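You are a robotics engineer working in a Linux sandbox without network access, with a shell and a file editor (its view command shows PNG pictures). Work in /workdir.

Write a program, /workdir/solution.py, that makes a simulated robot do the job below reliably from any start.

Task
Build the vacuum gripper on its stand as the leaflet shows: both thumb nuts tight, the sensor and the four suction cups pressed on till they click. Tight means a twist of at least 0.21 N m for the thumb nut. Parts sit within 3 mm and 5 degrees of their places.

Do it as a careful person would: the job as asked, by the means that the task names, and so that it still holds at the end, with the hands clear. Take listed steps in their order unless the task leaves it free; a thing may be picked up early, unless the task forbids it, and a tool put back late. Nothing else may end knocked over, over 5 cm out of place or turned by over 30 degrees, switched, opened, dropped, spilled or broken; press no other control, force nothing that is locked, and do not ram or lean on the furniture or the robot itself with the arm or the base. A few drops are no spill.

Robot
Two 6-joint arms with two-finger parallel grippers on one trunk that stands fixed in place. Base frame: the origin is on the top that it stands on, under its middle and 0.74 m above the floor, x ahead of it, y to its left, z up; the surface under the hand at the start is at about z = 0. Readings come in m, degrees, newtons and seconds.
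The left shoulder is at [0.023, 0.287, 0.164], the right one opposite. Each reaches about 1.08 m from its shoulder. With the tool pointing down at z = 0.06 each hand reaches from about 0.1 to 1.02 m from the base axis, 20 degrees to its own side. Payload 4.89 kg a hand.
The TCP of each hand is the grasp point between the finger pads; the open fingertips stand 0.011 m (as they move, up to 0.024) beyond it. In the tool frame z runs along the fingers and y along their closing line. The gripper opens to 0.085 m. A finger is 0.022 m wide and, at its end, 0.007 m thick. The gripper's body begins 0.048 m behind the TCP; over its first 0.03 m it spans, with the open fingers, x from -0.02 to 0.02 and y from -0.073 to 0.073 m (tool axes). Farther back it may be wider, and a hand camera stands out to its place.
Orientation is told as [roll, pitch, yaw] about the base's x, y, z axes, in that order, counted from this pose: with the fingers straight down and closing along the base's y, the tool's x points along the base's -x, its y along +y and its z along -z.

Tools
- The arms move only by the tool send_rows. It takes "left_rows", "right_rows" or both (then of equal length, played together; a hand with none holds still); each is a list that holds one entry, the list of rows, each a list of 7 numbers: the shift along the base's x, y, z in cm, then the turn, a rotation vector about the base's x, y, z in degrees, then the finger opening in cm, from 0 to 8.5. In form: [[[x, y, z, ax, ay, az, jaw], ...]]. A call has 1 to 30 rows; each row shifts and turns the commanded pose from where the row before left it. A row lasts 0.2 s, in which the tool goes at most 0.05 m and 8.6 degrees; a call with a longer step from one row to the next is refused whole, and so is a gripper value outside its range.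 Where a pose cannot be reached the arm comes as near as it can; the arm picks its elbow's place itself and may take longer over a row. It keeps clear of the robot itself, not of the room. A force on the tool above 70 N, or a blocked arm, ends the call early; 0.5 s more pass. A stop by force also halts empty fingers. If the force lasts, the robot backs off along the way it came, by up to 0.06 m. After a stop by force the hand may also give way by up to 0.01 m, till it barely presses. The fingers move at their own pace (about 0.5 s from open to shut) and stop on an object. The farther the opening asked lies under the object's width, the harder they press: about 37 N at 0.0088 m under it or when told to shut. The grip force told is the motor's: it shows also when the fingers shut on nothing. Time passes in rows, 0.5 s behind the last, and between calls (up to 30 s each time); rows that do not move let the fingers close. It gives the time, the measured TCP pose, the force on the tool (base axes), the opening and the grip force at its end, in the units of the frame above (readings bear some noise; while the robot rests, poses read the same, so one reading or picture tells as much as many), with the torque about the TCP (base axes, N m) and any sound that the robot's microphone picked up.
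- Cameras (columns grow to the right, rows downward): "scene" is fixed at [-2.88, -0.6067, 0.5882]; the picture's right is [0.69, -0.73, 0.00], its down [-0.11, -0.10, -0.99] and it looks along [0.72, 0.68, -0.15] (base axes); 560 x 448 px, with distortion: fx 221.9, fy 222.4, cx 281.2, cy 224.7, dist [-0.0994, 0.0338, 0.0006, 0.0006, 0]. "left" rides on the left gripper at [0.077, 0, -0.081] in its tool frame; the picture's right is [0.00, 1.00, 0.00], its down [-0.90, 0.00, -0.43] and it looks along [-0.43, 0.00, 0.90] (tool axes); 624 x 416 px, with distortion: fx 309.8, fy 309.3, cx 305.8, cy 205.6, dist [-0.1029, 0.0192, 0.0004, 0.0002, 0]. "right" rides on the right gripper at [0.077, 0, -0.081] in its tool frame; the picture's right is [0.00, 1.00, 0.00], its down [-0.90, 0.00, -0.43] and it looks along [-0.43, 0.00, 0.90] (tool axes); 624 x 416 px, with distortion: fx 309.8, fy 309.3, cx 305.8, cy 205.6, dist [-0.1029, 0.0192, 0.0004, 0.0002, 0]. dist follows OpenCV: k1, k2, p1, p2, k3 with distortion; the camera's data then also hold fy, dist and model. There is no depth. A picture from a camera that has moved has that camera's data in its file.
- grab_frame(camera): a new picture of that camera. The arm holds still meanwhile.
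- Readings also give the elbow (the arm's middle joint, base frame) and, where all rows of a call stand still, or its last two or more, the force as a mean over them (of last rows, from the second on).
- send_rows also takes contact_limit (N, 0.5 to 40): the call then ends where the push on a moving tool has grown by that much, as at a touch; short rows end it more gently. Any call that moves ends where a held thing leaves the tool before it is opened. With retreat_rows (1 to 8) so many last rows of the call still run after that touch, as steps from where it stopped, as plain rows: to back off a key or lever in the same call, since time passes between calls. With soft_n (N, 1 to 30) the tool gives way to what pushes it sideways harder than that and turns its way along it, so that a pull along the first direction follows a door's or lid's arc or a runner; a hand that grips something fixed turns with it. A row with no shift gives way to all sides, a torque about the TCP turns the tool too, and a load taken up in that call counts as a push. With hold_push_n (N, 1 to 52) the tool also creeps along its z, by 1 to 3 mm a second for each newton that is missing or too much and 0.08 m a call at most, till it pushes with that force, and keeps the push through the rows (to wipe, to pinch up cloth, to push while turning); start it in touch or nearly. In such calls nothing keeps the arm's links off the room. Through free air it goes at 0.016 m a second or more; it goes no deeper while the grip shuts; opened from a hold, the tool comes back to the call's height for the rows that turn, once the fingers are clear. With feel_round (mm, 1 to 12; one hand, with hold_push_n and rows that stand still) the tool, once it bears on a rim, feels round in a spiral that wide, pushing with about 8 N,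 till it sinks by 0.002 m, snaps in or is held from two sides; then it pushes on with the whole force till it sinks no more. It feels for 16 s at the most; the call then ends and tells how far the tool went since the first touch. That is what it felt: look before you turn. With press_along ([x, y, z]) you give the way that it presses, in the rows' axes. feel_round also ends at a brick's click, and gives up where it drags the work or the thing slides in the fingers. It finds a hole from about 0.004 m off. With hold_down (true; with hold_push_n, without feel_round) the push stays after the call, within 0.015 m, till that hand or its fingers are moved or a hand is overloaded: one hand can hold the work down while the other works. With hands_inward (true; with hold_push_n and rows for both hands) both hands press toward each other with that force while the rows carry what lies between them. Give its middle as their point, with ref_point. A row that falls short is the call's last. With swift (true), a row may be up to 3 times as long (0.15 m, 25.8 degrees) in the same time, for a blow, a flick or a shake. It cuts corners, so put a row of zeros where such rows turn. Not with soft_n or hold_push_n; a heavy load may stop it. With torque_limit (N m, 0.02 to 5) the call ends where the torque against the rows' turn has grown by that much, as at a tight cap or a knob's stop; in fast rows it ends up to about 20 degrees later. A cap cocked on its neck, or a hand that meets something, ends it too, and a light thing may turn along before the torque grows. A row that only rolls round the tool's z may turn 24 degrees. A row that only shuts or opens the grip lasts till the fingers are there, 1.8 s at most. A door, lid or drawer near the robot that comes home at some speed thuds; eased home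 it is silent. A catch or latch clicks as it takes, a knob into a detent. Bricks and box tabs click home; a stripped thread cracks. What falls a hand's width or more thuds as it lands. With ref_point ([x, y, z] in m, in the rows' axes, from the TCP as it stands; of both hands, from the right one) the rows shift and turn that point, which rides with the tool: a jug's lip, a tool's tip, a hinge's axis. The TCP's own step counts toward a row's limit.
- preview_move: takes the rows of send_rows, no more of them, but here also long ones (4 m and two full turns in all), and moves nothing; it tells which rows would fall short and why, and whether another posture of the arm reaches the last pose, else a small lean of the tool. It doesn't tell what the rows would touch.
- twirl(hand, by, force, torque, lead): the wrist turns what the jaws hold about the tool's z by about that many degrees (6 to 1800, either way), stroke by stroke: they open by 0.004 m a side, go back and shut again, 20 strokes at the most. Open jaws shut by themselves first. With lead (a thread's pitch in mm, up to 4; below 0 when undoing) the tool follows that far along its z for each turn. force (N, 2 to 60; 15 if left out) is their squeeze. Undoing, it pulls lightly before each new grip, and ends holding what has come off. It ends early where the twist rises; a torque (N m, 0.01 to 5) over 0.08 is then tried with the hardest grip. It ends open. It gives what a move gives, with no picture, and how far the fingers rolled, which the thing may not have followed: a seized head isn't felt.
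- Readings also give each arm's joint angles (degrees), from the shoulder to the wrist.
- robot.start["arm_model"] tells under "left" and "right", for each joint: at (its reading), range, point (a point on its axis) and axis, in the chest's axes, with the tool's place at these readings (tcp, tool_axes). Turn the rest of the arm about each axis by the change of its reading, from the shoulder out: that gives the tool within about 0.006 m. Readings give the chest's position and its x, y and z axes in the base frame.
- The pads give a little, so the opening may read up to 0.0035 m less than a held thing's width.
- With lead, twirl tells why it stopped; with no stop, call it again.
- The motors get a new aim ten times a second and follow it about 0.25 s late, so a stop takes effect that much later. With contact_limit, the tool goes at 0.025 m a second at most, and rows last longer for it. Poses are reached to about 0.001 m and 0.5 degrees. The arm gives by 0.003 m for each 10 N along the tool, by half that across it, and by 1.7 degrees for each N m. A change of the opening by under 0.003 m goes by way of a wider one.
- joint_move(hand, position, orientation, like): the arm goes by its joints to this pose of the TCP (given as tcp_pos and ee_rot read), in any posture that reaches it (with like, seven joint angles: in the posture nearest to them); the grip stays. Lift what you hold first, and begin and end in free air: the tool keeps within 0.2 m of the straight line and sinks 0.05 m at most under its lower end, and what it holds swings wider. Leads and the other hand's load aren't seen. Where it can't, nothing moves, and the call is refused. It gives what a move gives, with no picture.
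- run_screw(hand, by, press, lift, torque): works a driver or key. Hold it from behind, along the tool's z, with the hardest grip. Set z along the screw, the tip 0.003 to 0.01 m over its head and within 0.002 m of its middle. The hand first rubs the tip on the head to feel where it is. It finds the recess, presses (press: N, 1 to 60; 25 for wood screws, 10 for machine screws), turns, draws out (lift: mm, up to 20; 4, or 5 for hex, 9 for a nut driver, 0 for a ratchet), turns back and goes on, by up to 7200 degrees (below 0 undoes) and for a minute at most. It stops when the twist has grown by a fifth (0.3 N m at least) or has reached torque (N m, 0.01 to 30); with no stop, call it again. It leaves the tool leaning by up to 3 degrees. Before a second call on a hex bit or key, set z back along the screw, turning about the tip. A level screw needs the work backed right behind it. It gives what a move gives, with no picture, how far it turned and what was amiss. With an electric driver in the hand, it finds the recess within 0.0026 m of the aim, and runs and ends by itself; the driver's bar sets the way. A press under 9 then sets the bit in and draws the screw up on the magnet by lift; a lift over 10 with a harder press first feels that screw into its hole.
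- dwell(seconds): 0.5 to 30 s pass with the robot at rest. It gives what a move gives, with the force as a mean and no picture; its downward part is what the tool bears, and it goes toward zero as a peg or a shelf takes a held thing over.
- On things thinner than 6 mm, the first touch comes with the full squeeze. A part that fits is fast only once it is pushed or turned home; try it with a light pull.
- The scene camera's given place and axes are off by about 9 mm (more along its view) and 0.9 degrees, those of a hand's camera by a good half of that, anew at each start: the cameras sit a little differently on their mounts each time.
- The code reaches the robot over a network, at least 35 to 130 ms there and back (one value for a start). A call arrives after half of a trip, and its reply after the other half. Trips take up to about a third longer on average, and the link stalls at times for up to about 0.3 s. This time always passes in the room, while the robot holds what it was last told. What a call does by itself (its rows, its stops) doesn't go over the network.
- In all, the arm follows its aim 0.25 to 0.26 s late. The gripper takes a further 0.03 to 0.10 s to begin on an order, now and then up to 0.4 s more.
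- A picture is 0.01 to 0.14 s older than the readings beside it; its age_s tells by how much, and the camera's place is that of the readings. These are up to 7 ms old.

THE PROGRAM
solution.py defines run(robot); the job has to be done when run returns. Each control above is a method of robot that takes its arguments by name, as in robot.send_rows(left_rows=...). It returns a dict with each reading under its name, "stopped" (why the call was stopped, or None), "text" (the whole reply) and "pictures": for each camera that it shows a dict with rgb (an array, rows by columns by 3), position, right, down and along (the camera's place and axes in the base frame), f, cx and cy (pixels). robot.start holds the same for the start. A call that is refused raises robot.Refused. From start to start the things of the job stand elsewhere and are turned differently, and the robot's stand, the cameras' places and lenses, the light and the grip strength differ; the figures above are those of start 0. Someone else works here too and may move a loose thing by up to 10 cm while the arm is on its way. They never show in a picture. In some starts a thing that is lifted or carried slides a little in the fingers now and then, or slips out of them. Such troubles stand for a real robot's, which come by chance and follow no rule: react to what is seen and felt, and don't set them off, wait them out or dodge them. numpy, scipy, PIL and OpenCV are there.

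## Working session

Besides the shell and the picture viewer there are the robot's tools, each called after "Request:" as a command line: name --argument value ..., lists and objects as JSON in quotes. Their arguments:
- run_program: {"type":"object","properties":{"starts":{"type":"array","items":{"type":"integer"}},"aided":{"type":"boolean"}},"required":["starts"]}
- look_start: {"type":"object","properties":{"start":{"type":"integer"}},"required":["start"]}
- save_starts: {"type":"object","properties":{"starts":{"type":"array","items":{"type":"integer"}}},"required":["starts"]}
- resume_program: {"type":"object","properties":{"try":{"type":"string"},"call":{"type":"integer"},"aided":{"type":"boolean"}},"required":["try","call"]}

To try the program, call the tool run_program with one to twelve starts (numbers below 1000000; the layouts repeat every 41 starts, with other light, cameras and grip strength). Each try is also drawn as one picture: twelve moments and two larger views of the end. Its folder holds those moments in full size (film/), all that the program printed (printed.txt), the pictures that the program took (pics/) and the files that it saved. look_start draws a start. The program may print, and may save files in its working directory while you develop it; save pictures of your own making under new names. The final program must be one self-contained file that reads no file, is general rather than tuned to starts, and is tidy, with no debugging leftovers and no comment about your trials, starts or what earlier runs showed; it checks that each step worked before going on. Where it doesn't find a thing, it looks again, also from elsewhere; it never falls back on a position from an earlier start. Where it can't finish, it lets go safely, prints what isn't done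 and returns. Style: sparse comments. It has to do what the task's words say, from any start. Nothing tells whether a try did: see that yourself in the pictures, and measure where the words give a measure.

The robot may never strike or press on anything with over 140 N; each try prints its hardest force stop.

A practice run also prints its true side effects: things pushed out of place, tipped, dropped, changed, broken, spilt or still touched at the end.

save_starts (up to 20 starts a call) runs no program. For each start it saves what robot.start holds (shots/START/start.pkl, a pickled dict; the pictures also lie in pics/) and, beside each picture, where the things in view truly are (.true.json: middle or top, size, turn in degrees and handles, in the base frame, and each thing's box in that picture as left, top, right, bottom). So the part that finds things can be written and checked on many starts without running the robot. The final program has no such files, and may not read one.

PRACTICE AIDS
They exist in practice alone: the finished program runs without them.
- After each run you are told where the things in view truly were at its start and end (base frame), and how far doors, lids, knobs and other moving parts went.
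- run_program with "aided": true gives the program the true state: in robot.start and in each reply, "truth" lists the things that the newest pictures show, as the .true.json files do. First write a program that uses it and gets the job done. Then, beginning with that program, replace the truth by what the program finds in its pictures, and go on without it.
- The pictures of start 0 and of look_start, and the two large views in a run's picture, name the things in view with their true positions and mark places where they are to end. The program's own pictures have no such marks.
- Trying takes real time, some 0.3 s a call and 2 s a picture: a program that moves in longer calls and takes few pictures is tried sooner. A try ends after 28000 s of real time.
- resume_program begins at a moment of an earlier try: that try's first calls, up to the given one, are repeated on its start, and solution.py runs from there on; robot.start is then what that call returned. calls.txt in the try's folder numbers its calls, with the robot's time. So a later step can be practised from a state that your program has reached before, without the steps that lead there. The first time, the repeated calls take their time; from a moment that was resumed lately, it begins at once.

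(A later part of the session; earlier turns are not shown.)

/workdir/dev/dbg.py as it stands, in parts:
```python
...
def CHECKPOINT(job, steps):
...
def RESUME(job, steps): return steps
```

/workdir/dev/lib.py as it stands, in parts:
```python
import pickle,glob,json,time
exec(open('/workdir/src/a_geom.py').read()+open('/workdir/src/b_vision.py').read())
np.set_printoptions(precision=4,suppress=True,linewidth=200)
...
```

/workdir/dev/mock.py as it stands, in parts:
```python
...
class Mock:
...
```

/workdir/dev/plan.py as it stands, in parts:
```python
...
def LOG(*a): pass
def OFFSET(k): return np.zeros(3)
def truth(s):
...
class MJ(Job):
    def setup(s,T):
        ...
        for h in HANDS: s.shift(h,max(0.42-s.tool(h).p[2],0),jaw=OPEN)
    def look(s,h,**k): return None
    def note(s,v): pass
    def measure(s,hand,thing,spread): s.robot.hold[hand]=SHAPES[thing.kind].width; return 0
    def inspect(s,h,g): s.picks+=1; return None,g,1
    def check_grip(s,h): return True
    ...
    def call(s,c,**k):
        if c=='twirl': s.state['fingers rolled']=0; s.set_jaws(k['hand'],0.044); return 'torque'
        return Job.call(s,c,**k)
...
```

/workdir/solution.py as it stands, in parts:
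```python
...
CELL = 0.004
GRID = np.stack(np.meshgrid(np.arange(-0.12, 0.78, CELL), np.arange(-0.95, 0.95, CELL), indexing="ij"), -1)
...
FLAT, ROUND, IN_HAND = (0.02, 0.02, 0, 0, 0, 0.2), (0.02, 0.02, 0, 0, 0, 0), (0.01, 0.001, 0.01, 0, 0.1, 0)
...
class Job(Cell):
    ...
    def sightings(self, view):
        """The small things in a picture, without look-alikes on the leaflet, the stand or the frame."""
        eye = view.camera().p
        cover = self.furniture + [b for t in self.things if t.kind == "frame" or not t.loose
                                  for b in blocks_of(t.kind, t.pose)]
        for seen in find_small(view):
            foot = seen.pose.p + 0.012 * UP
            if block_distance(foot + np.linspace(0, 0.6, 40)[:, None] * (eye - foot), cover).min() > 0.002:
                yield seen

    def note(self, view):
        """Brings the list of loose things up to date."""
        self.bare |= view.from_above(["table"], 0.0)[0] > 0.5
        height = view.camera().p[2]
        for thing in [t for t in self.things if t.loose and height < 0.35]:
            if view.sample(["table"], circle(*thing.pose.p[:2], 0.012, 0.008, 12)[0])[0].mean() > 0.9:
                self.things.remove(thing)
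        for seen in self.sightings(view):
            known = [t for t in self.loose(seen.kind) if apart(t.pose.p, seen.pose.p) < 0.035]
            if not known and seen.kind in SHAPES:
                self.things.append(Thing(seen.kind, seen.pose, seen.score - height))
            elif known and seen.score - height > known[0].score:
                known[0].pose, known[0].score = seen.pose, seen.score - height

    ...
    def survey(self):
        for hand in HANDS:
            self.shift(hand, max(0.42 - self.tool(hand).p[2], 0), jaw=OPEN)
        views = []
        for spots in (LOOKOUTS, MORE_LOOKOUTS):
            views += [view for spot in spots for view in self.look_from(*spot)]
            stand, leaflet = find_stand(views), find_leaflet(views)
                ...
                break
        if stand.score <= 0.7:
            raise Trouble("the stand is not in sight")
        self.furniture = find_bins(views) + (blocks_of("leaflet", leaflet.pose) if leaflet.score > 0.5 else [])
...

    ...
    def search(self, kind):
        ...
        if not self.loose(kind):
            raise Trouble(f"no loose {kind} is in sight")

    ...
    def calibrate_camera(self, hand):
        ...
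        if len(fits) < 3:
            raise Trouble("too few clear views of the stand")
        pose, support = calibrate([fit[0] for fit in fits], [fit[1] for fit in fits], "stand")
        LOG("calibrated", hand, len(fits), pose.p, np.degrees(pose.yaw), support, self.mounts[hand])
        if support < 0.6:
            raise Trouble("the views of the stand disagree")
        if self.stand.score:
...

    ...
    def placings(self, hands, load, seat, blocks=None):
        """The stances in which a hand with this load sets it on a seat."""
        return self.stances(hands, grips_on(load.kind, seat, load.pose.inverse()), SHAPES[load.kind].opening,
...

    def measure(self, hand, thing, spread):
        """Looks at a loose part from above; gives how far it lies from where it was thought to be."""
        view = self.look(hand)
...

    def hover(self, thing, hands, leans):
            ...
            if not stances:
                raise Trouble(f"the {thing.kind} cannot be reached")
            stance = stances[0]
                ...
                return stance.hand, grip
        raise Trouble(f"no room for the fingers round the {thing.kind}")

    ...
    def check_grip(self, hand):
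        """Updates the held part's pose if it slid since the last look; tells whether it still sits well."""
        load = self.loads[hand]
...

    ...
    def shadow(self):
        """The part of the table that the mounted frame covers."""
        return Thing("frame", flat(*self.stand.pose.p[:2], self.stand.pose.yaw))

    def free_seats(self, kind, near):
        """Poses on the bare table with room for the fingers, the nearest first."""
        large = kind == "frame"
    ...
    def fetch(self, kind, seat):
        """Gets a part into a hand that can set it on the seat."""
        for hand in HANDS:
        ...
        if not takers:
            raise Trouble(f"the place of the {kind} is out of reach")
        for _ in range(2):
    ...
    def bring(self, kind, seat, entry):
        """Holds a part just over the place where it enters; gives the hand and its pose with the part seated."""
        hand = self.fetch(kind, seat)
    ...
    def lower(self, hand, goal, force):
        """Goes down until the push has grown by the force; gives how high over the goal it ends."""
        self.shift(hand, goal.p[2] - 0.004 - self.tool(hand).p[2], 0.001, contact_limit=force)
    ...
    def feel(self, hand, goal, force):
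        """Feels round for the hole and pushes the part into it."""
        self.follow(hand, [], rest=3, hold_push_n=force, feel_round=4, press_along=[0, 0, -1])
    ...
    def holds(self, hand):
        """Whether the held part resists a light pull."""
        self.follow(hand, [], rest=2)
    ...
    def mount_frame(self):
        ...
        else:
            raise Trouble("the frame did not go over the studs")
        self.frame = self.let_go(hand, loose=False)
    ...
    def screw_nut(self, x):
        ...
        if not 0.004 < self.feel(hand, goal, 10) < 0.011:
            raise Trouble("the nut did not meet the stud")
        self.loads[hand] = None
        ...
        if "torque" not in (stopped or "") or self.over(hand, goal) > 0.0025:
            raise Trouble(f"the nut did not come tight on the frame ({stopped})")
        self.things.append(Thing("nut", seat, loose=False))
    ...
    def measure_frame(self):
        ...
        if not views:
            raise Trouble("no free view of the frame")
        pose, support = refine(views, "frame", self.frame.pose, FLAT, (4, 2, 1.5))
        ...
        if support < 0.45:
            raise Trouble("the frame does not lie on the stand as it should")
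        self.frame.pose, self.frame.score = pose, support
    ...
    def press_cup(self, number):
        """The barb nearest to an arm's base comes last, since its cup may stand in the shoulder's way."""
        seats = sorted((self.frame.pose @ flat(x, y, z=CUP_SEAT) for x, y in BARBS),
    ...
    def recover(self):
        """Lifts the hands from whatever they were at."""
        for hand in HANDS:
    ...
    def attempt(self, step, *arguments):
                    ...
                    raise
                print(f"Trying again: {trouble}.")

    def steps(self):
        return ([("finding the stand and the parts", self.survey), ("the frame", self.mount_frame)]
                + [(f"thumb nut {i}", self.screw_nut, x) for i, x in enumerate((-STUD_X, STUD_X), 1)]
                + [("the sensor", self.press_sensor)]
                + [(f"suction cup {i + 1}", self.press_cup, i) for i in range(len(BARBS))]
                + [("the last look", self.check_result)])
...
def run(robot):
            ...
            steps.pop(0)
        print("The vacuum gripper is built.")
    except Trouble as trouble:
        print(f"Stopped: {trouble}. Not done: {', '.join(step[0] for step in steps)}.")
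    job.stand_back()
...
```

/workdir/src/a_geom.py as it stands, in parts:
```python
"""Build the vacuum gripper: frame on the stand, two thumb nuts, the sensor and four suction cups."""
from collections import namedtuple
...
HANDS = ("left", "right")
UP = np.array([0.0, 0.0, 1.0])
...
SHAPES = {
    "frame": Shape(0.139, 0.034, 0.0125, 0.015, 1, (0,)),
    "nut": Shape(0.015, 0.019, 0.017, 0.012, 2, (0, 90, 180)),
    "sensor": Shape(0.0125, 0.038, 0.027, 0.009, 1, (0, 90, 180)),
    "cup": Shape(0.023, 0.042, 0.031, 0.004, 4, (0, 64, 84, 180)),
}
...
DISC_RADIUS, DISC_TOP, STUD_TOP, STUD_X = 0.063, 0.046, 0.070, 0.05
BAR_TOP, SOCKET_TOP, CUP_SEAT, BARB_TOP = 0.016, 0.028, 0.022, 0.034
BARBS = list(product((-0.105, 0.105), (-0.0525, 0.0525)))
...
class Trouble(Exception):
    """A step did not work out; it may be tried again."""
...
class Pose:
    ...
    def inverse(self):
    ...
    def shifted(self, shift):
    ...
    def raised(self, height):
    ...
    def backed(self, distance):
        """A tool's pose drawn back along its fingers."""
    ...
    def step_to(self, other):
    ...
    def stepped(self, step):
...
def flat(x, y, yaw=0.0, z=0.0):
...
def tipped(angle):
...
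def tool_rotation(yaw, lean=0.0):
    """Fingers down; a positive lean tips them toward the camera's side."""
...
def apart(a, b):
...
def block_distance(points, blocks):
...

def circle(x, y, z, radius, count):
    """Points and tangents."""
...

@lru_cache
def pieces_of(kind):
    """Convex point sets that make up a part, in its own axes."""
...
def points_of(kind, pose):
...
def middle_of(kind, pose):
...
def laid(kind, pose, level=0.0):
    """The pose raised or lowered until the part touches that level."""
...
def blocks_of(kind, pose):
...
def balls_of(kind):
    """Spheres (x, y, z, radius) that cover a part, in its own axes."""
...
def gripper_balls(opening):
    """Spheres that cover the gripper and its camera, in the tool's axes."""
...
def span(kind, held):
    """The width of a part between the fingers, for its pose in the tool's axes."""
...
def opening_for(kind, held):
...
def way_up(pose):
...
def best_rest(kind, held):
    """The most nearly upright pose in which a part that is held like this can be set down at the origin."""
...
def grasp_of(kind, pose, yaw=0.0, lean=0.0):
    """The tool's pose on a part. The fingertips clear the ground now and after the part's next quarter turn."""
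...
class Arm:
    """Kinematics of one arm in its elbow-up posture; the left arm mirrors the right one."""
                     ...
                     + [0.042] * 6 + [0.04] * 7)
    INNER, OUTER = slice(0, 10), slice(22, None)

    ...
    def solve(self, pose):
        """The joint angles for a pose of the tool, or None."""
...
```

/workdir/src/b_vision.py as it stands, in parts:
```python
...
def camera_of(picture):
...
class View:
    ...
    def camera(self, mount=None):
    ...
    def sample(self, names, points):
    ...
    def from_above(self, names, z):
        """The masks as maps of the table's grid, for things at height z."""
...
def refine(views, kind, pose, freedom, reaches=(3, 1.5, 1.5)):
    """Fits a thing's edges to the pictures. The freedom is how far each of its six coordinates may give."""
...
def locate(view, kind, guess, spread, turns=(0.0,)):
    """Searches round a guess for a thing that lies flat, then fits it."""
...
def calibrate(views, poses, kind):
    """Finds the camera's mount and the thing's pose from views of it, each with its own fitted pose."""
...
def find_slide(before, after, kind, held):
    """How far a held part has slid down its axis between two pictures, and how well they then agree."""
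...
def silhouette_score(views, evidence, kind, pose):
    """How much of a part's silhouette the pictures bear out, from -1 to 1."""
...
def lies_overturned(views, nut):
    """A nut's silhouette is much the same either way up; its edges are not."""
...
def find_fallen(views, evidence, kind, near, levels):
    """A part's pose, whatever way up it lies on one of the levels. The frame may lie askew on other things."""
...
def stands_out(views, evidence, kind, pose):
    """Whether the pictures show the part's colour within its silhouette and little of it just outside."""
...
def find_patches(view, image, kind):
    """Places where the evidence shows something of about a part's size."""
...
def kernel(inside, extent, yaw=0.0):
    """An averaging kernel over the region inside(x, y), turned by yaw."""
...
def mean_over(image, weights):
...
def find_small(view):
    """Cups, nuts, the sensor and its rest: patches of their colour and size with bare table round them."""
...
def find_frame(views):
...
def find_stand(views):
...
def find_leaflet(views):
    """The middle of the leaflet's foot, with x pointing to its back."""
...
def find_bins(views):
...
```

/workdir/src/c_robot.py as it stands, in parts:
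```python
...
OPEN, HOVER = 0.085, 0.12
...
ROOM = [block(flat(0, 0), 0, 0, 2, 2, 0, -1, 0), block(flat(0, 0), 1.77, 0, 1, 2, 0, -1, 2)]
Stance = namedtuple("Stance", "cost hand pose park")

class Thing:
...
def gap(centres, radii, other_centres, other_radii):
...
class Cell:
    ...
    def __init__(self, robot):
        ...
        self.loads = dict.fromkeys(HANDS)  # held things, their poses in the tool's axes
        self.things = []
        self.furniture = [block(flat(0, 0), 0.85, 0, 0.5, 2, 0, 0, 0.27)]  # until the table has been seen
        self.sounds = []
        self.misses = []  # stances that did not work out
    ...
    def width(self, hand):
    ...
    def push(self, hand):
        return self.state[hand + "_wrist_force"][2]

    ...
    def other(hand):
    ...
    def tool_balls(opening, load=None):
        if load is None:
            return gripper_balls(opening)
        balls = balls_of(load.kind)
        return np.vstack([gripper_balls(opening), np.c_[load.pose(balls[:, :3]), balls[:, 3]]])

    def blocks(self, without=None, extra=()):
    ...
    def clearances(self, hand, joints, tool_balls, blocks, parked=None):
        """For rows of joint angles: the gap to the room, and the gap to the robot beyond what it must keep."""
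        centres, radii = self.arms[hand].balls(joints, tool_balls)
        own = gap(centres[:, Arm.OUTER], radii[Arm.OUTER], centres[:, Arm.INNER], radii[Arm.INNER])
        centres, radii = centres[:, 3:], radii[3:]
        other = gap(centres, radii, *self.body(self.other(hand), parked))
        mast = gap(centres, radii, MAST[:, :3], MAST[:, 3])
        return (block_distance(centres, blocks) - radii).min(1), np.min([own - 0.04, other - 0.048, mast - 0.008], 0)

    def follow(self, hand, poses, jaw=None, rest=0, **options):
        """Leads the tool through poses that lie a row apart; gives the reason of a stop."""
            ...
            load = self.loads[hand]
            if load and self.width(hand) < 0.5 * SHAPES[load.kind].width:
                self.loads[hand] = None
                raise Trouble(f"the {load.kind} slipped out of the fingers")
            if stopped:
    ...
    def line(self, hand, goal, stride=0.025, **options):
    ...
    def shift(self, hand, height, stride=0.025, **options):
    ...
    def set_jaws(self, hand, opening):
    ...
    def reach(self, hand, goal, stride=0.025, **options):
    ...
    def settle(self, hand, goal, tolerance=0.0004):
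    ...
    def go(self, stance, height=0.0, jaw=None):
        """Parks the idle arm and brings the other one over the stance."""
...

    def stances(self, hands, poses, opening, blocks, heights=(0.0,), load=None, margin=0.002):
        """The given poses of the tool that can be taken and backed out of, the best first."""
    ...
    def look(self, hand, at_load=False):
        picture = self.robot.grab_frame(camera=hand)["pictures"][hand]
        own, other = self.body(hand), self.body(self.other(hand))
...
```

View /workdir/pics/m.png

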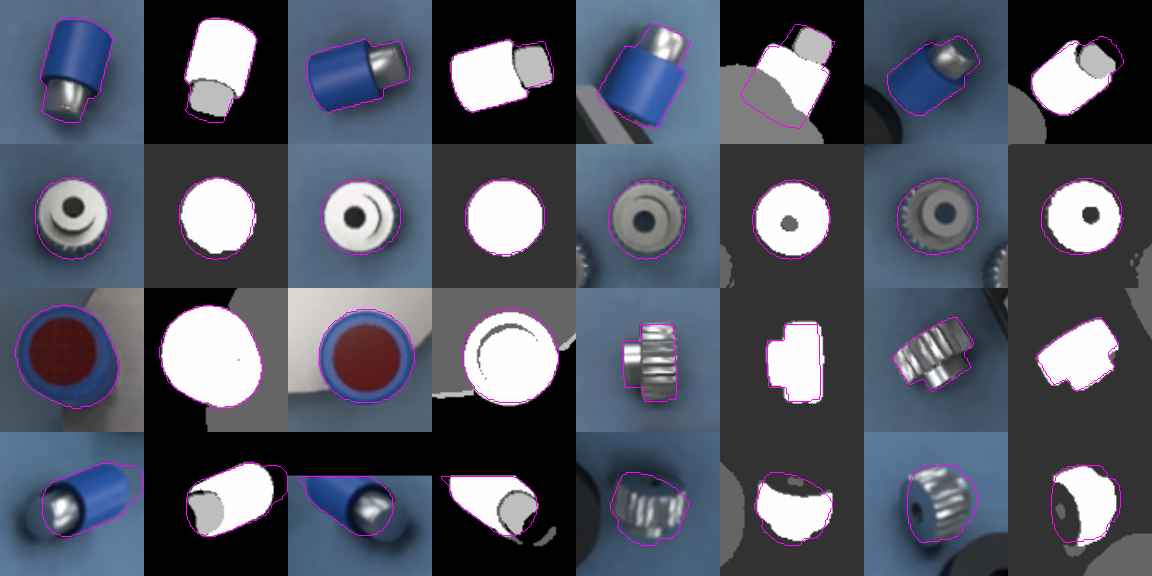

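```bash
cd /workdir && python3 - <<'E'
p='src/c_robot.py'; s=open(p).read()
s=s.replace('''        self.things = []
''','''        self.things = []
        self.lost = None  # a thing that has to be looked for, at its last known pose
''')
s=s.replace('''        if load is None:
            return gripper_balls(opening)
        balls = balls_of(load.kind)
        return np.vstack([gripper_balls(opening), np.c_[load.pose(balls[:, :3]), balls[:, 3]]])
''','''        if load is None:
            return gripper_balls(opening)
        balls = balls_of(load.kind)
        return np.vstack([gripper_balls(opening), np.c_[load.pose(balls[:, :3]), balls[:, 3]]])
''')
s=s.replace('''        own = gap(centres[:, Arm.OUTER], radii[Arm.OUTER], centres[:, Arm.INNER], radii[Arm.INNER])
''','''        own = gap(centres[:, Arm.OUTER], radii[Arm.OUTER], centres[:, Arm.INNER], radii[Arm.INNER])
        table = (centres[..., 2] - radii)[:, Arm.WRIST_AND_PALM].min(1)
''')
s=s.replace('''        return (block_distance(centres, blocks) - radii).min(1), np.min([own - 0.04, other - 0.048, mast - 0.008], 0)
''','''        return ((block_distance(centres, blocks) - radii).min(1),
                np.min([own - 0.04, other - 0.048, mast - 0.008, table - 0.004], 0))
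''')
s=s.replace('''            if load and self.width(hand) < 0.5 * SHAPES[load.kind].width:
                self.loads[hand] = None
''','''            if load and self.width(hand) < 0.4 * span(load.kind, load.pose):
                self.loads[hand] = None
                self.lost = Thing(load.kind, flat(*self.tool(hand).p[:2]))
''')
a=s.index('    def stances('); b=s.index('    def look(')
s=s[:a]+'''    def stances(self, hands, options, blocks, heights=(0.0,), margin=0.002):
        """Of the options (a pose of the tool and its load) those that can be taken and left, the best first."""
        found = []
        parks = {hand: self.parks(self.other(hand)) for hand in hands}
        for hand, (pose, load) in product(hands, options):
            joints = [self.arms[hand].solve(pose.backed(h)) for h in heights]
            if any(q is None for q in joints):
                continue
            joints = np.array(joints)
            opening = opening_for(load.kind, load.pose) if load else OPEN
            for rank, park in enumerate(parks[hand]):
                room, robot = (c.min() for c in self.clearances(hand, joints, gripper_balls(opening), blocks[1:], park))
                if load and room >= margin:
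                    laden = self.clearances(hand, joints[np.array(heights) > 0.05], self.tool_balls(opening, load),
                                            blocks, park)
                    room, robot = min(room, laden[0].min()), min(robot, laden[1].min())
                if room < margin:
                    break
                if robot > 0:
                    cost = (0.6 * rank - 100 * min(room, 0.02) - 50 * min(robot, 0.03) + 0.25 * abs(joints[0, 5])
                            + 2 * abs(apart(pose.p, self.arms[hand].base) - 0.45) + 3 * (1 + pose.R[2, 2]))
                    cost += 2 * sum(h == hand and (abs(p.step_to(pose)) < [0.03] * 3 + [0.5] * 3).all()
                                    for h, p in self.misses)
                    found.append(Stance(cost, hand, pose, load, park))
                    break
        return sorted(found, key=first)

'''+s[b:]
s=s.replace('"cost hand pose park"','"cost hand pose load park"')
open(p,'w').write(s)
p='src/a_geom.py'; s=open(p).read()
s=s.replace("INNER, OUTER = slice(0, 10), slice(22, None)","INNER, OUTER, WRIST_AND_PALM = slice(0, 10), slice(22, None), slice(20, len(RADII) + 5)")
s=s.replace("@lru_cache\ndef gripper_balls","@lru_cache(1000)\ndef gripper_balls")
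open(p,'w').write(s)
E
cat > src/d_job.py <<'E'
# ---------------------------------------------------------------- finding things

LOOKOUTS = [("left", 0.42, 0.42), ("left", 0.28, 0.14), ("left", 0.46, 0.1),
            ("right", 0.46, -0.16), ("right", 0.26, -0.16), ("right", 0.42, -0.5)]
MORE_LOOKOUTS = [("right", 0.25, -0.68), ("right", 0.17, -0.12), ("right", 0.5, -0.35), ("right", 0.3, 0.05),
                 ("left", 0.17, 0.12), ("left", 0.3, -0.15), ("left", 0.25, 0.68), ("left", 0.5, 0.25)]
# Each shot is a turn from the easiest yaw, a lean, a distance and a place across the picture.
CALIBRATION_SHOTS = [(-85, 10, 0.24, 0), (0, 20, 0.27, 0.5), (0, 0, 0.2, 0), (0, 20, 0.27, -0.5),
                     (85, 10, 0.24, 0), (45, 25, 0.34, 0)]
SEARCH_SHOTS = [(-70, -12, 0.25, 0), (0, 19, 0.25, 0), (0, 45, 0.28, 0), (70, -12, 0.25, 0)]


class Surveyor(Cell):
    """Keeps the list of the things on the table."""

    def __init__(self, robot):
        super().__init__(robot)
        self.bare = np.zeros(GRID.shape[:2], bool)
        self.stand = self.frame = None
        self.cameras = {hand: self.tool(hand).inverse() @ camera_of(robot.start["pictures"][hand]) for hand in HANDS}

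    def loose(self, kind=None):
        return [t for t in self.things if t.loose and kind in (None, t.kind)]

    def nearest_hands(self, point):
        return sorted(HANDS, key=lambda hand: apart(self.tool(hand).p, point))

    def sightings(self, view):
        """The small things in a picture, without look-alikes on the leaflet, the stand or the frame."""
        cover = self.furniture + [b for t in self.things if t.kind == "frame" or not t.loose or t.pose.p[2] > 0.001
                                  for b in blocks_of(t.kind, t.pose)]
        return [seen for seen in find_small(view) if in_sight(seen.pose.p + 0.012 * UP, view.camera().p, cover)]

    def evidence(self, view, kind, without=None):
        others = [t for t in self.things if t is not without]
        return view.evidence(kind, self.blocks(without)[len(ROOM):],
                             [b for b in self.furniture if b[-1] > 0.02]
                             + [b for t in others if t.kind == kind for b in blocks_of(kind, t.pose)])

    def note(self, view):
        """Brings the list of loose things up to date."""
        self.bare |= view.from_above(["table"], 0.0)[0] > 0.5
        height = view.camera().p[2]
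        for thing in self.loose():
            spot = circle(*middle_of(thing.kind, thing.pose), 0.008, 12)[0]
            if height < 0.35 and view.sample(["table"], spot)[0].mean() > 0.9:
                self.things.remove(thing)
        for seen in self.sightings(view):
            known = [t for t in self.loose(seen.kind) if apart(middle_of(t.kind, t.pose), seen.pose.p) < 0.035]
            if not known and seen.kind in SHAPES:
                self.things.append(Thing(seen.kind, seen.pose, seen.score - height))
            elif known and seen.score - height > known[0].score:
                known[0].pose, known[0].score = seen.pose, seen.score - height

    def look_from(self, hand, x, y, z=0.42):
        for yaw in np.radians([0, 30, -30, 60, -60, 90, -90]):
            for stance in self.stances([hand], [(Pose([x, y, z], tool_rotation(yaw, 0.4)), None)], self.blocks(),
                                       margin=0.03):
                self.go(stance, jaw=OPEN)
                return [self.look(hand)]
        return []

    def views_of(self, hand, point, shots, screens=ROOM):
        """Pictures of a point that the screens do not hide."""
        arm, views = self.arms[hand], []
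        easy = np.arctan2(*(point - arm.base)[1::-1]) - 0.3 * arm.mirror[1]
        for yaw, lean, distance, across in shots:
            for extra in (0, 0.4, -0.4, 0.8, -0.8):
                R = tool_rotation(easy + np.radians(yaw) + extra, np.radians(lean))
                pose = Pose(point - R @ self.cameras[hand](distance * np.array([across, -0.12, 1])), R)
                stances = self.stances([hand], [(pose, None)], self.blocks(), margin=0.015)
                if stances and in_sight(point, pose(self.cameras[hand].p), screens):
                    self.go(stances[0], jaw=OPEN)
                    self.follow(hand, [], rest=1)
                    views.append(self.look(hand))
                    break
        return views

    def survey(self):
        for hand in HANDS:
            self.shift(hand, max(0.42 - self.tool(hand).p[2], 0), jaw=OPEN)
        views = []
        for spots in (LOOKOUTS, MORE_LOOKOUTS):
            views += [view for spot in spots for view in self.look_from(*spot)]
            stand, leaflet = find_stand(views), find_leaflet(views)
            if stand.score > 0.7 and leaflet.score > 0.65:
                break
        if stand.score <= 0.7:
            raise Trouble("the stand is not in sight")
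        self.furniture = find_bins(views) + (blocks_of("leaflet", leaflet.pose) if leaflet.score > 0.5 else [])
        self.stand = Thing("stand", stand.pose, loose=False)
        self.things = [self.stand]
        nearest = min(views, key=lambda view: apart(view.camera().p, stand.pose.p))
        self.stand.pose = locate(nearest, "stand", stand.pose, 0.018, np.radians(np.arange(0, 180, 5)))[0]
        for hand in HANDS[::-1]:
            self.calibrate_camera(hand)
        for view in views:
            self.furniture += [b for s in self.sightings(view) if s.kind == "rest" for b in blocks_of("rest", s.pose)]
        frame = find_frame(views)
        if frame.score > 0.5:
            self.things.append(Thing("frame", frame.pose))
        for view in views:
            self.note(view)

    def calibrate_camera(self, hand):
        views = self.views_of(hand, self.stand.pose.p + DISC_TOP * UP, CALIBRATION_SHOTS)
        self.mounts[hand][:] = 0
        fits = [(view, *locate(view, "stand", self.stand.pose, 0.022, np.radians([-4, 0, 4]))) for view in views]
        fits = [fit for fit in fits if fit[2] > 0.3]
        if len(fits) < 3:
            raise Trouble("too few clear views of the stand")
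        pose, support = calibrate([fit[0] for fit in fits], [fit[1] for fit in fits], "stand")
        LOG("calibrated", hand, len(fits), pose.p, np.degrees(pose.yaw), support, self.mounts[hand])
        if support < 0.6:
            raise Trouble("the views of the stand disagree")
        if self.stand.score:
            pose = pose.stepped(pose.step_to(self.stand.pose) / 2)
        self.stand.pose, self.stand.score = pose, support

    def levels_near(self, point):
        """The heights at which a part may have come to lie."""
        tops = [(t, DISC_TOP if t.kind == "stand" else t.pose.p[2] + BAR_TOP)
                for t in self.things if t.kind in ("stand", "frame")]
        return [0.0] + [top for t, top in tops
                        if block_distance(np.r_[point[:2], top], blocks_of(t.kind, t.pose)) < 0.05]

    def examine(self, kind, point, former=None):
        """Looks at a place from several sides; gives the views, and the part if it lies there."""
        views, screens = [], self.blocks(former)
        if block_distance(point, screens) < 0.003:
            point = point + DISC_TOP * UP
        for hand in self.nearest_hands(point):
            if len(views) < 3:
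                views += self.views_of(hand, point, SEARCH_SHOTS, screens if block_distance(point, screens) > 0.003 else ROOM)
        if former in self.things:
            self.things.remove(former)
        if views:
            evidence = [self.evidence(view, kind) for view in views]
            pose = find_fallen(views, evidence, kind, point, self.levels_near(point))
            LOG("examine", kind, point, len(views), middle_of(kind, pose), round(np.degrees(pose.tilt)), round(np.degrees(np.arctan2(*pose.R[1::-1, 2]))), round(silhouette_score(views, evidence, kind, pose), 2), stands_out(views, evidence, kind, pose))
            if stands_out(views, evidence, kind, pose):
                return views, Thing(kind, pose, 2.0)
        return views, None

    def search(self, kind, former=None):
        """Looks for a part that is not on the list: first where it last was, then all over the table."""
        places = [middle_of(kind, former.pose)] if former else []
        spots, visited = LOOKOUTS[::-1] + MORE_LOOKOUTS, 0
        while visited < min(len(places), 8) or spots:
            if visited < min(len(places), 8):
                views, found = self.examine(kind, places[visited], None if visited else former)
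                visited += 1
                if found:
                    self.things.append(found)
                if found or sum(t.kind == kind for t in self.things) >= SHAPES[kind].count:
                    return
            else:
                views = self.look_from(*spots.pop(0))
            for view in views:
                for point in find_patches(view, self.evidence(view, kind), kind):
                    if all(apart(point, place) > 0.035 for place in places):
                        places.append(point)


# ---------------------------------------------------------------- picking up and putting down

YAWS = np.radians(np.arange(-180, 180, 15))
LEANS = np.radians([0, 20, -20, 32, -32, 44])
TURNING_LEANS = np.radians([0, 20, -20, -28, -36, -45, 36, 45, 54, 62])
LIFTS = (0.0, 0.03, 0.06, HOVER)


class Handler(Surveyor):
    """Moves loose parts."""

    def __init__(self, robot):
        super().__init__(robot)
        self.first_sight = None  # the held part's picture and pose when it was gripped

    def grasps(self, thing, hands, blocks, leans=(0.0,), ending=0):
        """Stances for gripping a part so that it can be set down upright (ending 0), on its side (1) or anyhow (2)."""
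        kind, pose = thing.kind, thing.pose
        yaws = YAWS[::12] if kind == "frame" else YAWS[::6] if way_up(pose) == 1 else YAWS
        tools = [grasp_of(kind, pose, yaw, lean) for yaw, lean in product(yaws, leans)]
        options = [(tool, Thing(kind, tool.inverse() @ pose)) for tool in tools]
        return self.stances(hands, [(tool, load) for tool, load in options
                                    if way_up(best_rest(kind, load.pose)) <= ending], blocks, LIFTS)

    def useful_grasps(self, thing, hands, blocks):
        """Grasps that bring a part a step nearer to its place."""
        if way_up(thing.pose):
            return self.grasps(thing, HANDS, blocks, TURNING_LEANS, way_up(thing.pose) - 1)
        return self.grasps(thing, hands, blocks)

    def any_grasps(self, thing):
        blocks = self.blocks(thing)
        if way_up(thing.pose):
            return self.useful_grasps(thing, HANDS, blocks) or self.grasps(thing, HANDS, blocks, LEANS, 2)
        return self.grasps(thing, HANDS, blocks, LEANS)

    def placings(self, hands, load, seat):
        """The stances in which a hand with this load sets it on a seat."""
        middle = Pose(middle_of(load.kind, seat))
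        tool = middle.inverse() @ seat @ load.pose.inverse()
        yaws = YAWS[::12] if load.kind == "frame" else YAWS
        return self.stances(hands, [(middle @ flat(0, 0, yaw) @ tool, load) for yaw in yaws], self.blocks(), LIFTS)

    def measure(self, hand, thing, spread):
        """Looks at a loose part from above; gives how far it lies from where it was thought to be."""
        view = self.look(hand)
        kind, before = thing.kind, thing.pose
        self.note(view)
        if thing.pose.upright:
            turns = np.radians([-6, -3, 0, 3, 6]) if kind == "frame" and spread > 0.01 else (0.0,)
            pose, support = locate(view, kind, thing.pose, spread, turns)
            good = support > 0.5 and not (kind == "nut" and lies_overturned([view], pose))
        else:
            pose, support = before, silhouette_score([view], [self.evidence(view, kind, thing)], kind, before)
            good = support > 0.15
        LOG("measure", kind, before.p, pose.p, round(support, 2), good)
        if not good or thing not in self.things:
            self.lost = thing
            raise Trouble(f"the {kind} does not lie as it did")
        thing.pose, thing.score = pose, 2.0
        return apart(before.p, pose.p)

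    def hover(self, thing, plan):
        """Brings a hand over a part by the best stance that plan gives; gives that hand and its future load."""
        for _ in range(3):
            stances = plan(thing)
            if not stances:
                raise Trouble(f"the {thing.kind} cannot be reached")
            _, hand, pose, load, park = stances[0]
            self.misses.append((hand, pose))
            self.go(stances[0], HOVER, OPEN if thing.kind == "frame" else opening_for(load.kind, load.pose))
            self.measure(hand, thing, 0.014)
            stances = self.stances([hand], [(thing.pose @ load.pose.inverse(), load)], self.blocks(thing), LIFTS)
            if stances and stances[0].park is park:
                return hand, load
        raise Trouble(f"no room for the fingers round the {thing.kind}")

    def pick(self, thing, plan):
        hand, load = self.hover(thing, plan)
        kind, grip, opening = thing.kind, load.pose.inverse(), opening_for(load.kind, load.pose)
        self.reach(hand, (thing.pose @ grip).backed(0.055), jaw=opening, rest=2)
        if self.measure(hand, thing, 0.005) > 0.004:
            raise Trouble(f"the {kind} has moved")
        goal = thing.pose @ grip
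        self.lost = thing  # until it is safe in the hand
        self.reach(hand, goal.backed(0.04))
        self.reach(hand, goal, 0.005, rest=1, contact_limit=6)
        self.set_jaws(hand, 0)
        LOG("picked", kind, hand, self.width(hand), span(kind, load.pose), round(np.degrees(np.arccos(-goal.R[2, 2]))))
        if abs(self.width(hand) - span(kind, load.pose)) > (0.004 if thing.pose.upright else 0.01):
            self.set_jaws(hand, opening)
            raise Trouble(f"the fingers did not close on the {kind}")
        held = self.tool(hand).inverse() @ thing.pose
        held.p[1] = load.pose.p[1]
        self.things.remove(thing)
        self.lost, self.loads[hand] = None, Thing(kind, held)
        self.bare |= block_distance(np.dstack([GRID, 0 * self.bare]), blocks_of(kind, thing.pose)) < 0.02
        self.misses.clear()
        self.first_sight = self.look_at_load(hand), held
        self.reach(hand, goal.backed(HOVER), 0.02)
        return hand

    def look_at_load(self, hand):
        """A view in the tool's axes."""
        view = self.look(hand, at_load=True)
        view.given = self.cameras[hand]
        return view

    def check_grip(self, hand):
        """Allows for a part that has slid down in the fingers; gives by how much since the last check."""
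        load, (view, held) = self.loads[hand], self.first_sight
        slide, agreement = find_slide(view, self.look_at_load(hand), load.kind, held)
        LOG("grip", load.kind, round(1e3 * slide, 1), round(agreement, 2))
        if agreement < 0.28 or load.kind == "nut" and slide > 0.009:
            raise Trouble(f"the {load.kind} has shifted in the fingers")
        before, load.pose = load.pose, held @ Pose(-slide * UP)
        return np.linalg.norm(load.pose.p - before.p)

    def let_go(self, hand, pose, loose):
        load, self.loads[hand] = self.loads[hand], None
        thing = Thing(load.kind, pose, loose=loose)
        self.things.append(thing)
        self.set_jaws(hand, opening_for(load.kind, load.pose))
        self.withdraw(hand)
        return thing

    def withdraw(self, hand):
        start = self.tool(hand)
        self.follow(hand, [start.backed(d) for d in (0.005, 0.012, 0.022, 0.035, 0.05, 0.07, 0.095, HOVER)])

    def shadow(self):
        """The part of the table that the mounted frame covers."""
        return Thing("frame", self.stand.pose)

    def free_spots(self, kind, near):
        """Poses on the bare table with room for the fingers, the nearest first."""
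        large = kind == "frame"
        balls = balls_of(kind)
        places = GRID[::8, ::8].reshape(-1, 2)
        places = places[(places[:, 0] > 0.17) & (places[:, 0] < 0.6) & (abs(places[:, 1]) < 0.62)]
        spots = [flat(*place, yaw) for place in places for yaw in (np.arange(0, np.pi, np.pi / 6) if large else [0])
                 if min(apart(place, arm.base) for arm in self.arms.values()) > 0.29]
        points = np.array([spot(balls[:, :3]) for spot in spots])
        room = block_distance(points, self.blocks(extra=[] if large else [self.shadow()])[1:]) - balls[:, 3]
        bare = mean_over(self.bare.astype(np.float32), kernel(lambda x, y: np.hypot(x, y) < 0.04, 0.04))
        bare = map_coordinates(bare, np.moveaxis((points[..., :2] - GRID[0, 0]) / CELL, -1, 0), order=0)
        free = (room.min(1) > (0.02 if large else 0.043)) & (bare.min(1) > 0.95)
        return sorted(compress(spots, free), key=lambda spot: apart(spot.p, near))

    def put_down(self, hand, takers=HANDS):
        """Sets the held part, as upright as may be, on a free spot from which one of the takers can have it."""
        load = self.loads[hand]
        kind, rest = load.kind, best_rest(load.kind, load.pose)
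        blocks = self.blocks(extra=[Thing("frame", self.stand.pose.raised(DISC_TOP))] * (kind != "frame"))
        for spot in self.free_spots(kind, self.tool(hand).p)[:150]:
            stances = self.placings([hand], load, spot @ rest)[:1 if rest.upright else 6]
            stance = next((s for s in stances if self.useful_grasps(Thing(kind, s.pose @ load.pose), takers, blocks)), None)
            if stance:
                self.go(stance, HOVER)
                self.note(self.look(hand))
                if any(apart(other.p, spot.p) < CELL for other in self.free_spots(kind, spot.p)):
                    break
        else:
            raise Trouble(f"no free spot for the {kind}")
        self.reach(hand, stance.pose.raised(0.04))
        self.shift(hand, -0.046, 0.002, contact_limit=4)
        LOG("put", kind, round(np.degrees(rest.tilt)), round(np.degrees(np.arccos(-stance.pose.R[2, 2]))), spot.p, round(1e3 * (self.tool(hand).p[2] - stance.pose.p[2]), 1), self.state["stopped"])
        thing = self.let_go(hand, stance.pose @ load.pose, loose=True)
        if not rest.upright:
            self.search(kind, thing)

    def make_room(self):
        """Moves the parts away that lie on the stand or where the frame will cover them."""
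        shadow = blocks_of("frame", self.shadow().pose) + blocks_of("stand", self.stand.pose)
        for _ in range(6):
            middles = {t: middle_of(t.kind, t.pose) for t in self.loose() if t.kind != "frame"}
            inside = [t for t, (x, y, z) in middles.items() if (self.frame is None or z > DISC_TOP)
                      and block_distance(np.array([x, y, 0.01]), shadow) < SHAPES[t.kind].radius + 0.022]
            thing = next((t for t in inside if self.any_grasps(t)), None)
            if thing is None:
                return
            self.put_down(self.pick(thing, self.any_grasps))

    def fetch(self, kind, seat):
        """Gets a part into a hand that can set it on the seat."""
        def plan(thing):
            return self.grasps(thing, takers, self.blocks(thing))

        for _ in range(5):
            if not self.loose(kind):
                self.search(kind)
            self.make_room()
            parts = self.loose(kind)
            if not parts:
                raise Trouble(f"no loose {kind} is in sight")
            load = Thing(kind, grasp_of(kind, flat(0, 0)).inverse())
            takers = [hand for hand in HANDS if self.placings([hand], load, seat)]
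            if not takers:
                raise Trouble(f"the place of the {kind} is out of reach")
            ready = [(stance.cost, part) for part in parts if part.pose.upright for stance in plan(part)]
            if ready:
                return self.pick(min(ready, key=first)[1], plan)
            parts = [part for part in parts if self.any_grasps(part)] or parts
            hand = self.pick(parts[self.random.integers(len(parts))], self.any_grasps)
            if kind == "frame" and self.placings([hand], self.loads[hand], seat):
                return hand
            self.put_down(hand, takers)
        raise Trouble(f"the {kind} cannot be gripped as it is needed")


# ---------------------------------------------------------------- the job

NUT_TORQUE, NUT_LEAD = 0.3, 1.25
PRESS, TRIES = 18, 10


class Job(Handler):
    def bring(self, kind, seat, entry):
        """Holds a part just over the place where it enters; gives the hand and its pose with the part seated."""
        hand = self.fetch(kind, seat)
        load = self.loads[hand]
        stances = self.placings([hand], load, seat)
        if not stances:
            raise Trouble(f"no way to set the {kind} in its place")
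        seated = stances[0].pose @ load.pose
        self.go(stances[0], 0.09)
        self.reach(hand, stances[0].pose.raised(entry + 0.025), rest=1)
        self.check_grip(hand)
        goal = (seated @ load.pose.inverse()).shifted(OFFSET(kind))
        self.settle(hand, goal.raised(entry + 0.004))
        return hand, goal

    def over(self, hand, goal):
        LOG("  over", (goal.step_to(self.tool(hand)) * [1e3, 1e3, 1e3, 57, 57, 57]).round(1), self.state[hand + "_wrist_force"], self.state["stopped"], self.sounds[-1:])
        return self.tool(hand).p[2] - goal.p[2]

    def lower(self, hand, goal, force):
        """Goes down until the push has grown by the force; gives how high over the goal it ends."""
        self.shift(hand, goal.p[2] - 0.004 - self.tool(hand).p[2], 0.001, contact_limit=force)
        return self.over(hand, goal)

    def feel(self, hand, goal, force):
        """Feels round for the hole and pushes the part into it."""
        self.follow(hand, [], rest=3, hold_push_n=force, feel_round=4, press_along=[0, 0, -1])
        return self.over(hand, goal)

    def holds(self, hand):
        """Whether the held part resists a light pull."""
        self.follow(hand, [], rest=2)
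        start = self.push(hand)
        stopped = self.shift(hand, 0.006, 0.0004, contact_limit=max(start, 0) + 2.5)
        LOG("  pull", start, self.push(hand), stopped)
        return bool(stopped)

    def mount_frame(self):
        seat = self.stand.pose.raised(DISC_TOP)
        hand, goal = self.bring("frame", seat, STUD_TOP - DISC_TOP)
        for twist in (0, 0.025, -0.025):
            if twist:
                self.shift(hand, goal.p[2] + 0.029 - self.tool(hand).p[2], 0.004)
                self.settle(hand, goal.stepped(np.array([0, 0, 0.028, 0, 0, twist])))
            if self.lower(hand, goal, 8) < 0.003 or self.feel(hand, goal, 15) < 0.003:
                break
        else:
            raise Trouble("the frame did not go over the studs")
        self.frame = self.let_go(hand, seat, loose=False)

    def twirl(self, hand, goal, sign):
        """Turns a nut on (sign 1) or off (sign -1); tells whether it came tight."""
        for _ in range(4):
            stopped = self.call("twirl", hand=hand, by=1440 * sign, force=15, lead=NUT_LEAD * sign,
                                **({"torque": NUT_TORQUE} if sign > 0 else {}))
            LOG("twirl", stopped, self.state["fingers rolled"], self.width(hand))
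            if stopped or not -0.003 < self.over(hand, goal) < 0.011:
                break
        return "torque" in (stopped or "")

    def screw_nut(self, x):
        seat = (self.stand.pose @ flat(x, 0)).raised(DISC_TOP + BAR_TOP)
        hand, goal = self.bring("nut", seat, STUD_TOP - DISC_TOP - BAR_TOP)
        self.lower(hand, goal, 4)
        if not 0.004 < self.feel(hand, goal, 10) < 0.011:
            raise Trouble("the nut did not meet the stud")
        if not self.twirl(hand, goal, 1) or self.over(hand, goal) > 0.0025:
            self.twirl(hand, goal, -1)
            self.set_jaws(hand, 0)
            raise Trouble("the nut did not come tight on the frame")
        self.let_go(hand, seat, loose=False)

    def measure_frame(self):
        views = []
        for hand in self.nearest_hands(self.frame.pose.p):
            views = views or self.views_of(hand, self.frame.pose.p + BAR_TOP * UP, [(-50, 15, 0.26, 0), (50, 15, 0.26, 0)])
        if not views:
            raise Trouble("no free view of the frame")
        pose, support = refine(views, "frame", self.frame.pose, FLAT, (4, 2, 1.5))
        LOG("frame", self.frame.pose.step_to(pose), support)
        if support < 0.45:
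            raise Trouble("the frame does not lie on the stand as it should")
        self.frame.pose, self.frame.score = pose, support

    def press_on(self, kind, seat, entry):
        hand, goal = self.bring(kind, seat, entry)
        self.sounds.clear()
        self.lower(hand, goal, 4)
        home = self.feel(hand, goal, PRESS) < 0.002
        heard = " ".join(self.sounds)
        clicked = heard.rfind("snap") > heard.rfind("pop")
        if not (home and clicked):
            if not ((home or clicked) and self.holds(hand)):
                raise Trouble(f"the {kind} did not click home")
            self.lower(hand, goal, 10)
        self.let_go(hand, seat, loose=False)

    def press_sensor(self):
        if not self.frame.score:
            self.measure_frame()
        self.press_on("sensor", self.frame.pose.raised(BAR_TOP), SOCKET_TOP - BAR_TOP)

    def press_cup(self, number):
        """The barb nearest to an arm's base comes last, since its cup may stand in the shoulder's way."""
        seats = sorted((self.frame.pose @ flat(x, y, z=CUP_SEAT) for x, y in BARBS),
                       key=lambda seat: -min(apart(seat.p, arm.base) for arm in self.arms.values()))
        self.press_on("cup", seats[number], BARB_TOP - CUP_SEAT)

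    def check_result(self):
        doubtful = [t for t in self.things if not t.loose and t.kind in SHAPES]
        for hand, yaw in product(self.nearest_hands(self.frame.pose.p), (0, 60, -60)):
            for view in self.views_of(hand, self.frame.pose.p + BARB_TOP * UP, [(yaw, 15, 0.3, 0)]):
                fits = [(t, *locate(view, t.kind, t.pose, 0.005)) for t in doubtful]
                LOG("final", [(t.kind, round(1e3 * apart(pose.p, t.pose.p), 1), round(support, 2)) for t, pose, support in fits])
                doubtful = [t for t, pose, support in fits if support < 0.5 or apart(pose.p, t.pose.p) > 0.003]
            if not doubtful:
                return
        raise Trouble(f"the {doubtful[0].kind} is not seen in its place")

    def recover(self):
        """Lifts the hands from whatever they were at."""
        for hand in HANDS:
            with suppress(Trouble):
                self.follow(hand, [], rest=2)
            with suppress(Trouble):
                tool, load = self.tool(hand), self.loads[hand]
                lift = max(0.16 - tool.p[2], 0)
                if not load:
                    self.set_jaws(hand, min(max(self.width(hand) + 0.012, self.jaws[hand]), OPEN))
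                    self.line(hand, tool.backed(lift), 0.005, contact_limit=25)
                elif self.shift(hand, lift, 0.005, contact_limit=25) and self.loads[hand]:
                    self.lost = self.let_go(hand, tool @ load.pose, loose=True)

    def regroup(self):
        """Empties the hands and finds what has been lost."""
        for hand in HANDS:
            if self.loads[hand]:
                self.put_down(hand)
        if self.lost:
            self.search(self.lost.kind, self.lost)
            self.lost = None

    def attempt(self, step, *arguments):
        for tries_left in range(TRIES)[::-1]:
            try:
                self.regroup()
                return step(*arguments)
            except Trouble as trouble:
                LOG("TROUBLE", trouble)
                self.recover()
                if not tries_left:
                    raise
                print(f"Trying again: {trouble}.")

    def steps(self):
        return ([("finding the stand and the parts", self.survey), ("the frame", self.mount_frame)]
                + [(f"thumb nut {i}", self.screw_nut, x) for i, x in enumerate((-STUD_X, STUD_X), 1)]
                + [("the sensor", self.press_sensor)]
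                + [(f"suction cup {i + 1}", self.press_cup, i) for i in range(len(BARBS))]
                + [("the last look", self.check_result)])

    def stand_back(self):
        for hand in HANDS:
            with suppress(Trouble):
                if self.loads[hand]:
                    self.put_down(hand)
        self.recover()


def run(robot):
    job = Job(robot)
    steps = job.steps()
    steps = RESUME(job, steps)
    try:
        while steps:
            CHECKPOINT(job, steps)
            job.attempt(*steps[0][1:])
            steps.pop(0)
        print("The vacuum gripper is built.")
    except Trouble as trouble:
        print(f"Stopped: {trouble}. Not done: {', '.join(step[0] for step in steps)}.")
    job.stand_back()


E
python3 - <<'E'
p='/workdir/src/a_geom.py'; s=open(p).read()
s=s.replace('''def circle(x, y, z''','''def in_sight(point, eye, blocks):
    return block_distance(point + np.linspace(0, 0.6, 40)[:, None] * (eye - point), blocks).min() > 0.002


def circle(x, y, z''')
open(p,'w').write(s)
p='/workdir/dev/plan.py'; s=open(p).read()
s=s.replace("def measure(s,hand,thing,spread): s.robot.hold[hand]=SHAPES[thing.kind].width; return 0","def measure(s,hand,thing,spread): s.robot.hold[hand]=span(thing.kind,s.tool(hand).inverse()@thing.pose); return 0")
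s=s.replace("def inspect(s,h,g): s.picks+=1; return None,g,1","def look_at_load(s,h): s.picks+=1\n    def search(s,k,f=None): assert f")
s=s.replace("s.state['fingers rolled']=0;","s.state['fingers rolled']=0;")
open(p,'w').write(s)
E
python3 dev/plan.py 0 1 2 3 4 5
```

```text
<string>:1295: RuntimeWarning: invalid value encountered in arccos
Traceback (most recent call last):
  File "/workdir/dev/plan.py", line 66, in <module>
    for s in sys.argv[1:]: trial(s,truth(s) if int(s)<100 else rand(int(s)))
                           ~~~~~^^^^^^^^^^^^^^^^^^^^^^^^^^^^^^^^^^^^^^^^^^^^
  File "/workdir/dev/plan.py", line 44, in trial
    for st in j.steps()[1:]: j.attempt(*st[1:])
                             ~~~~~~~~~^^^^^^^^^
  File "<string>", line 1570, in attempt
  File "<string>", line 1486, in screw_nut
  File "<string>", line 1426, in bring
  File "<string>", line 1408, in fetch
  File "<string>", line 1295, in pick
ValueError: cannot convert float NaN to integer
```

```bash
cd /workdir && python3 - <<'E'
p='src/d_job.py'; s=open(p).read()
s=s.replace("round(np.degrees(np.arccos(-goal.R[2, 2])))","180 - round(np.degrees(goal.tilt))").replace("round(np.degrees(np.arccos(-stance.pose.R[2, 2])))","180 - round(np.degrees(stance.pose.tilt))")
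s=s.replace('''        views, screens = [], self.blocks(former)
        if block_distance(point, screens) < 0.003:
            point = point + DISC_TOP * UP
        for hand in self.nearest_hands(point):
            if len(views) < 3:
                views += self.views_of(hand, point, SEARCH_SHOTS, screens if block_distance(point, screens) > 0.003 else ROOM)
''','''        views, screens = [], self.blocks(former)[len(ROOM):]
        while block_distance(point, screens) < 0.004:
            point = point + 0.005 * UP
        for hand in self.nearest_hands(point):
            if len(views) < 3:
                views += self.views_of(hand, point, SEARCH_SHOTS, screens)
''')
open(p,'w').write(s)
E
cat > dev/plan2.py <<'E'
exec(open('/workdir/dev/plan.py').read().split("if __name__")[0])
def case(seed):
    r=np.random.default_rng(seed); T=truth(int(r.integers(0,13))); j=MJ(Mock()); j.setup(T)
    j.things=[t for t in j.things if t.kind!='frame']; j.frame=Thing('frame',j.stand.pose.raised(DISC_TOP),1,False)
    j.things=[t for t in j.things if not t.loose or block_distance(t.pose.p+0.01*UP,blocks_of('frame',j.stand.pose))>0.045]+[j.frame]
    k=r.choice(['nut','sensor','cup']); j.things=[t for t in j.things if t.kind!=k]
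    tilt=r.choice(SHAPES[k].tilts[1:]) if k!='sensor' else 90
    while True:
        xy=j.stand.pose.p[:2]+r.normal(0,[0.12,0.2]); P=flat(0,0,r.uniform(0,6.3))@tipped(np.radians(tilt)); P=laid(k,P.shifted(np.r_[xy,0]-middle_of(k,P)))
        if block_distance(points_of(k,P),j.blocks()[1:]).min()>0 and 0.08<xy[0]<0.6 and abs(xy[1])<0.65 and min(apart(xy,a.base) for a in j.arms.values())>0.12 and np.hypot(*xy)>0.09: break
    j.things.append(Thing(k,P,2)); seat={'nut':(j.stand.pose@flat(0.05,0)).raised(0.062),'sensor':j.frame.pose.raised(0.016),'cup':j.frame.pose@flat(0.105,-0.0525,z=0.022)}[k]
    t0=time.time(); res='ok'; nv=len(j.views_of(j.nearest_hands(xy)[0],middle_of(k,P),SEARCH_SHOTS,j.blocks(j.things[-1])[2:]))
    try: j.attempt(j.bring,k,seat,0.012)
    except Trouble as e: res='FAIL'
    print(seed,k,tilt,'rel',(100*(xy-j.stand.pose.p[:2])).round(),'gap',round(100*block_distance(points_of(k,P),[b for t in j.things if not t.loose for b in blocks_of(t.kind,t.pose)]+j.furniture).min(),1),res,'views',nv,'picks',j.picks,'cpu',round(time.time()-t0),sorted(set(j.tr)),flush=True)
for s in range(int(sys.argv[1]),int(sys.argv[2])): case(s)
E
(python3 dev/plan.py 0 1 2 3 4 5 > /tmp/p1.txt 2>&1 &) ; timeout 500 python3 dev/plan2.py 0 24; cat /tmp/p1.txt
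```

```text
0 sensor 90 rel [-2. 13.] gap 2.2 ok views 4 picks 3 cpu 3 []
Trying again: no free spot for the sensor.
Trying again: no free spot for the sensor.
Trying again: no free spot for the sensor.
Trying again: no free spot for the sensor.
Trying again: no free spot for the sensor.
Trying again: no free spot for the sensor.
Trying again: no free spot for the sensor.
Trying again: no free spot for the sensor.
Trying again: no free spot for the sensor.
1 sensor 90 rel [10.  7.] gap 2.8 FAIL views 4 picks 1 cpu 164 ['no free spot for the sensor']
2 nut 90 rel [14. -7.] gap 5.9 ok views 3 picks 3 cpu 4 []
Trying again: the nut cannot be reached.
Trying again: the nut cannot be reached.
Trying again: the nut cannot be reached.
Trying again: the nut cannot be reached.
Trying again: the nut cannot be reached.
Trying again: the nut cannot be reached.
Trying again: the nut cannot be reached.
Trying again: the nut cannot be reached.
Trying again: the nut cannot be reached.
3 nut 90 rel [  5. -11.] gap 1.6 FAIL views 2 picks 0 cpu 5 ['the nut cannot be reached']
Trying again: no free spot for the cup.
Trying again: no free spot for the cup.
Trying again: no free spot for the cup.
Trying again: no free spot for the cup.
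Trying again: no free spot for the cup.
Trying again: no free spot for the cup.
Trying again: no free spot for the cup.
Trying again: no free spot for the cup.
Trying again: no free spot for the cup.
4 cup 180 rel [20. 13.] gap 2.5 FAIL views 3 picks 2 cpu 194 ['no free spot for the cup']
5 cup 64 rel [ 9. 33.] gap 17.0 ok views 4 picks 2 cpu 2 []
6 sensor 90 rel [ 21. -51.] gap 4.6 ok views 4 picks 2 cpu 2 []
7 sensor 90 rel [ -6. -20.] gap 6.2 ok views 4 picks 3 cpu 7 []
8 nut 90 rel [-16.  -7.] gap 8.4 ok views 4 picks 2 cpu 3 []
9 cup 180 rel [-20.  13.] gap 11.1 ok views 4 picks 3 cpu 10 []
10 cup 64 rel [-9.  5.] gap 2.1 ok views 4 picks 2 cpu 3 []
11 nut 180 rel [ 15. -10.] gap 7.1 ok views 4 picks 3 cpu 6 []
12 nut 180 rel [ 9. 14.] gap 2.8 ok views 4 picks 3 cpu 5 []
13 cup 180 rel [11.  1.] gap 3.0 ok views 4 picks 3 cpu 4 []
14 cup 84 rel [-19. -58.] gap 38.7 ok views 3 picks 2 cpu 1 []
Trying again: no free way for the left arm.
Trying again: no free way for the left arm.
Trying again: no free way for the left arm.
Trying again: no free way for the left arm.
Trying again: no free way for the left arm.
Trying again: no free way for the left arm.
Trying again: no free way for the left arm.
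Trying again: no free way for the left arm.
Trying again: no free way for the left arm.
15 cup 180 rel [-6. 11.] gap 0.4 FAIL views 1 picks 1 cpu 30 ['no free way for the left arm']
16 sensor 90 rel [ 8. 21.] gap 3.5 ok views 4 picks 2 cpu 2 []
17 cup 64 rel [ -6. -25.] gap 10.9 ok views 4 picks 2 cpu 2 []
18 sensor 90 rel [-14.  13.] gap 5.5 ok views 4 picks 2 cpu 3 []
0 ok picks 11 rows 1286 cpu 23 []
1 ok picks 11 rows 1178 cpu 19 []
2 ok picks 9 rows 1148 cpu 12 []
3 ok picks 11 rows 1205 cpu 23 []
4 ok picks 11 rows 1332 cpu 18 []
5 ok picks 8 rows 955 cpu 10 []
```

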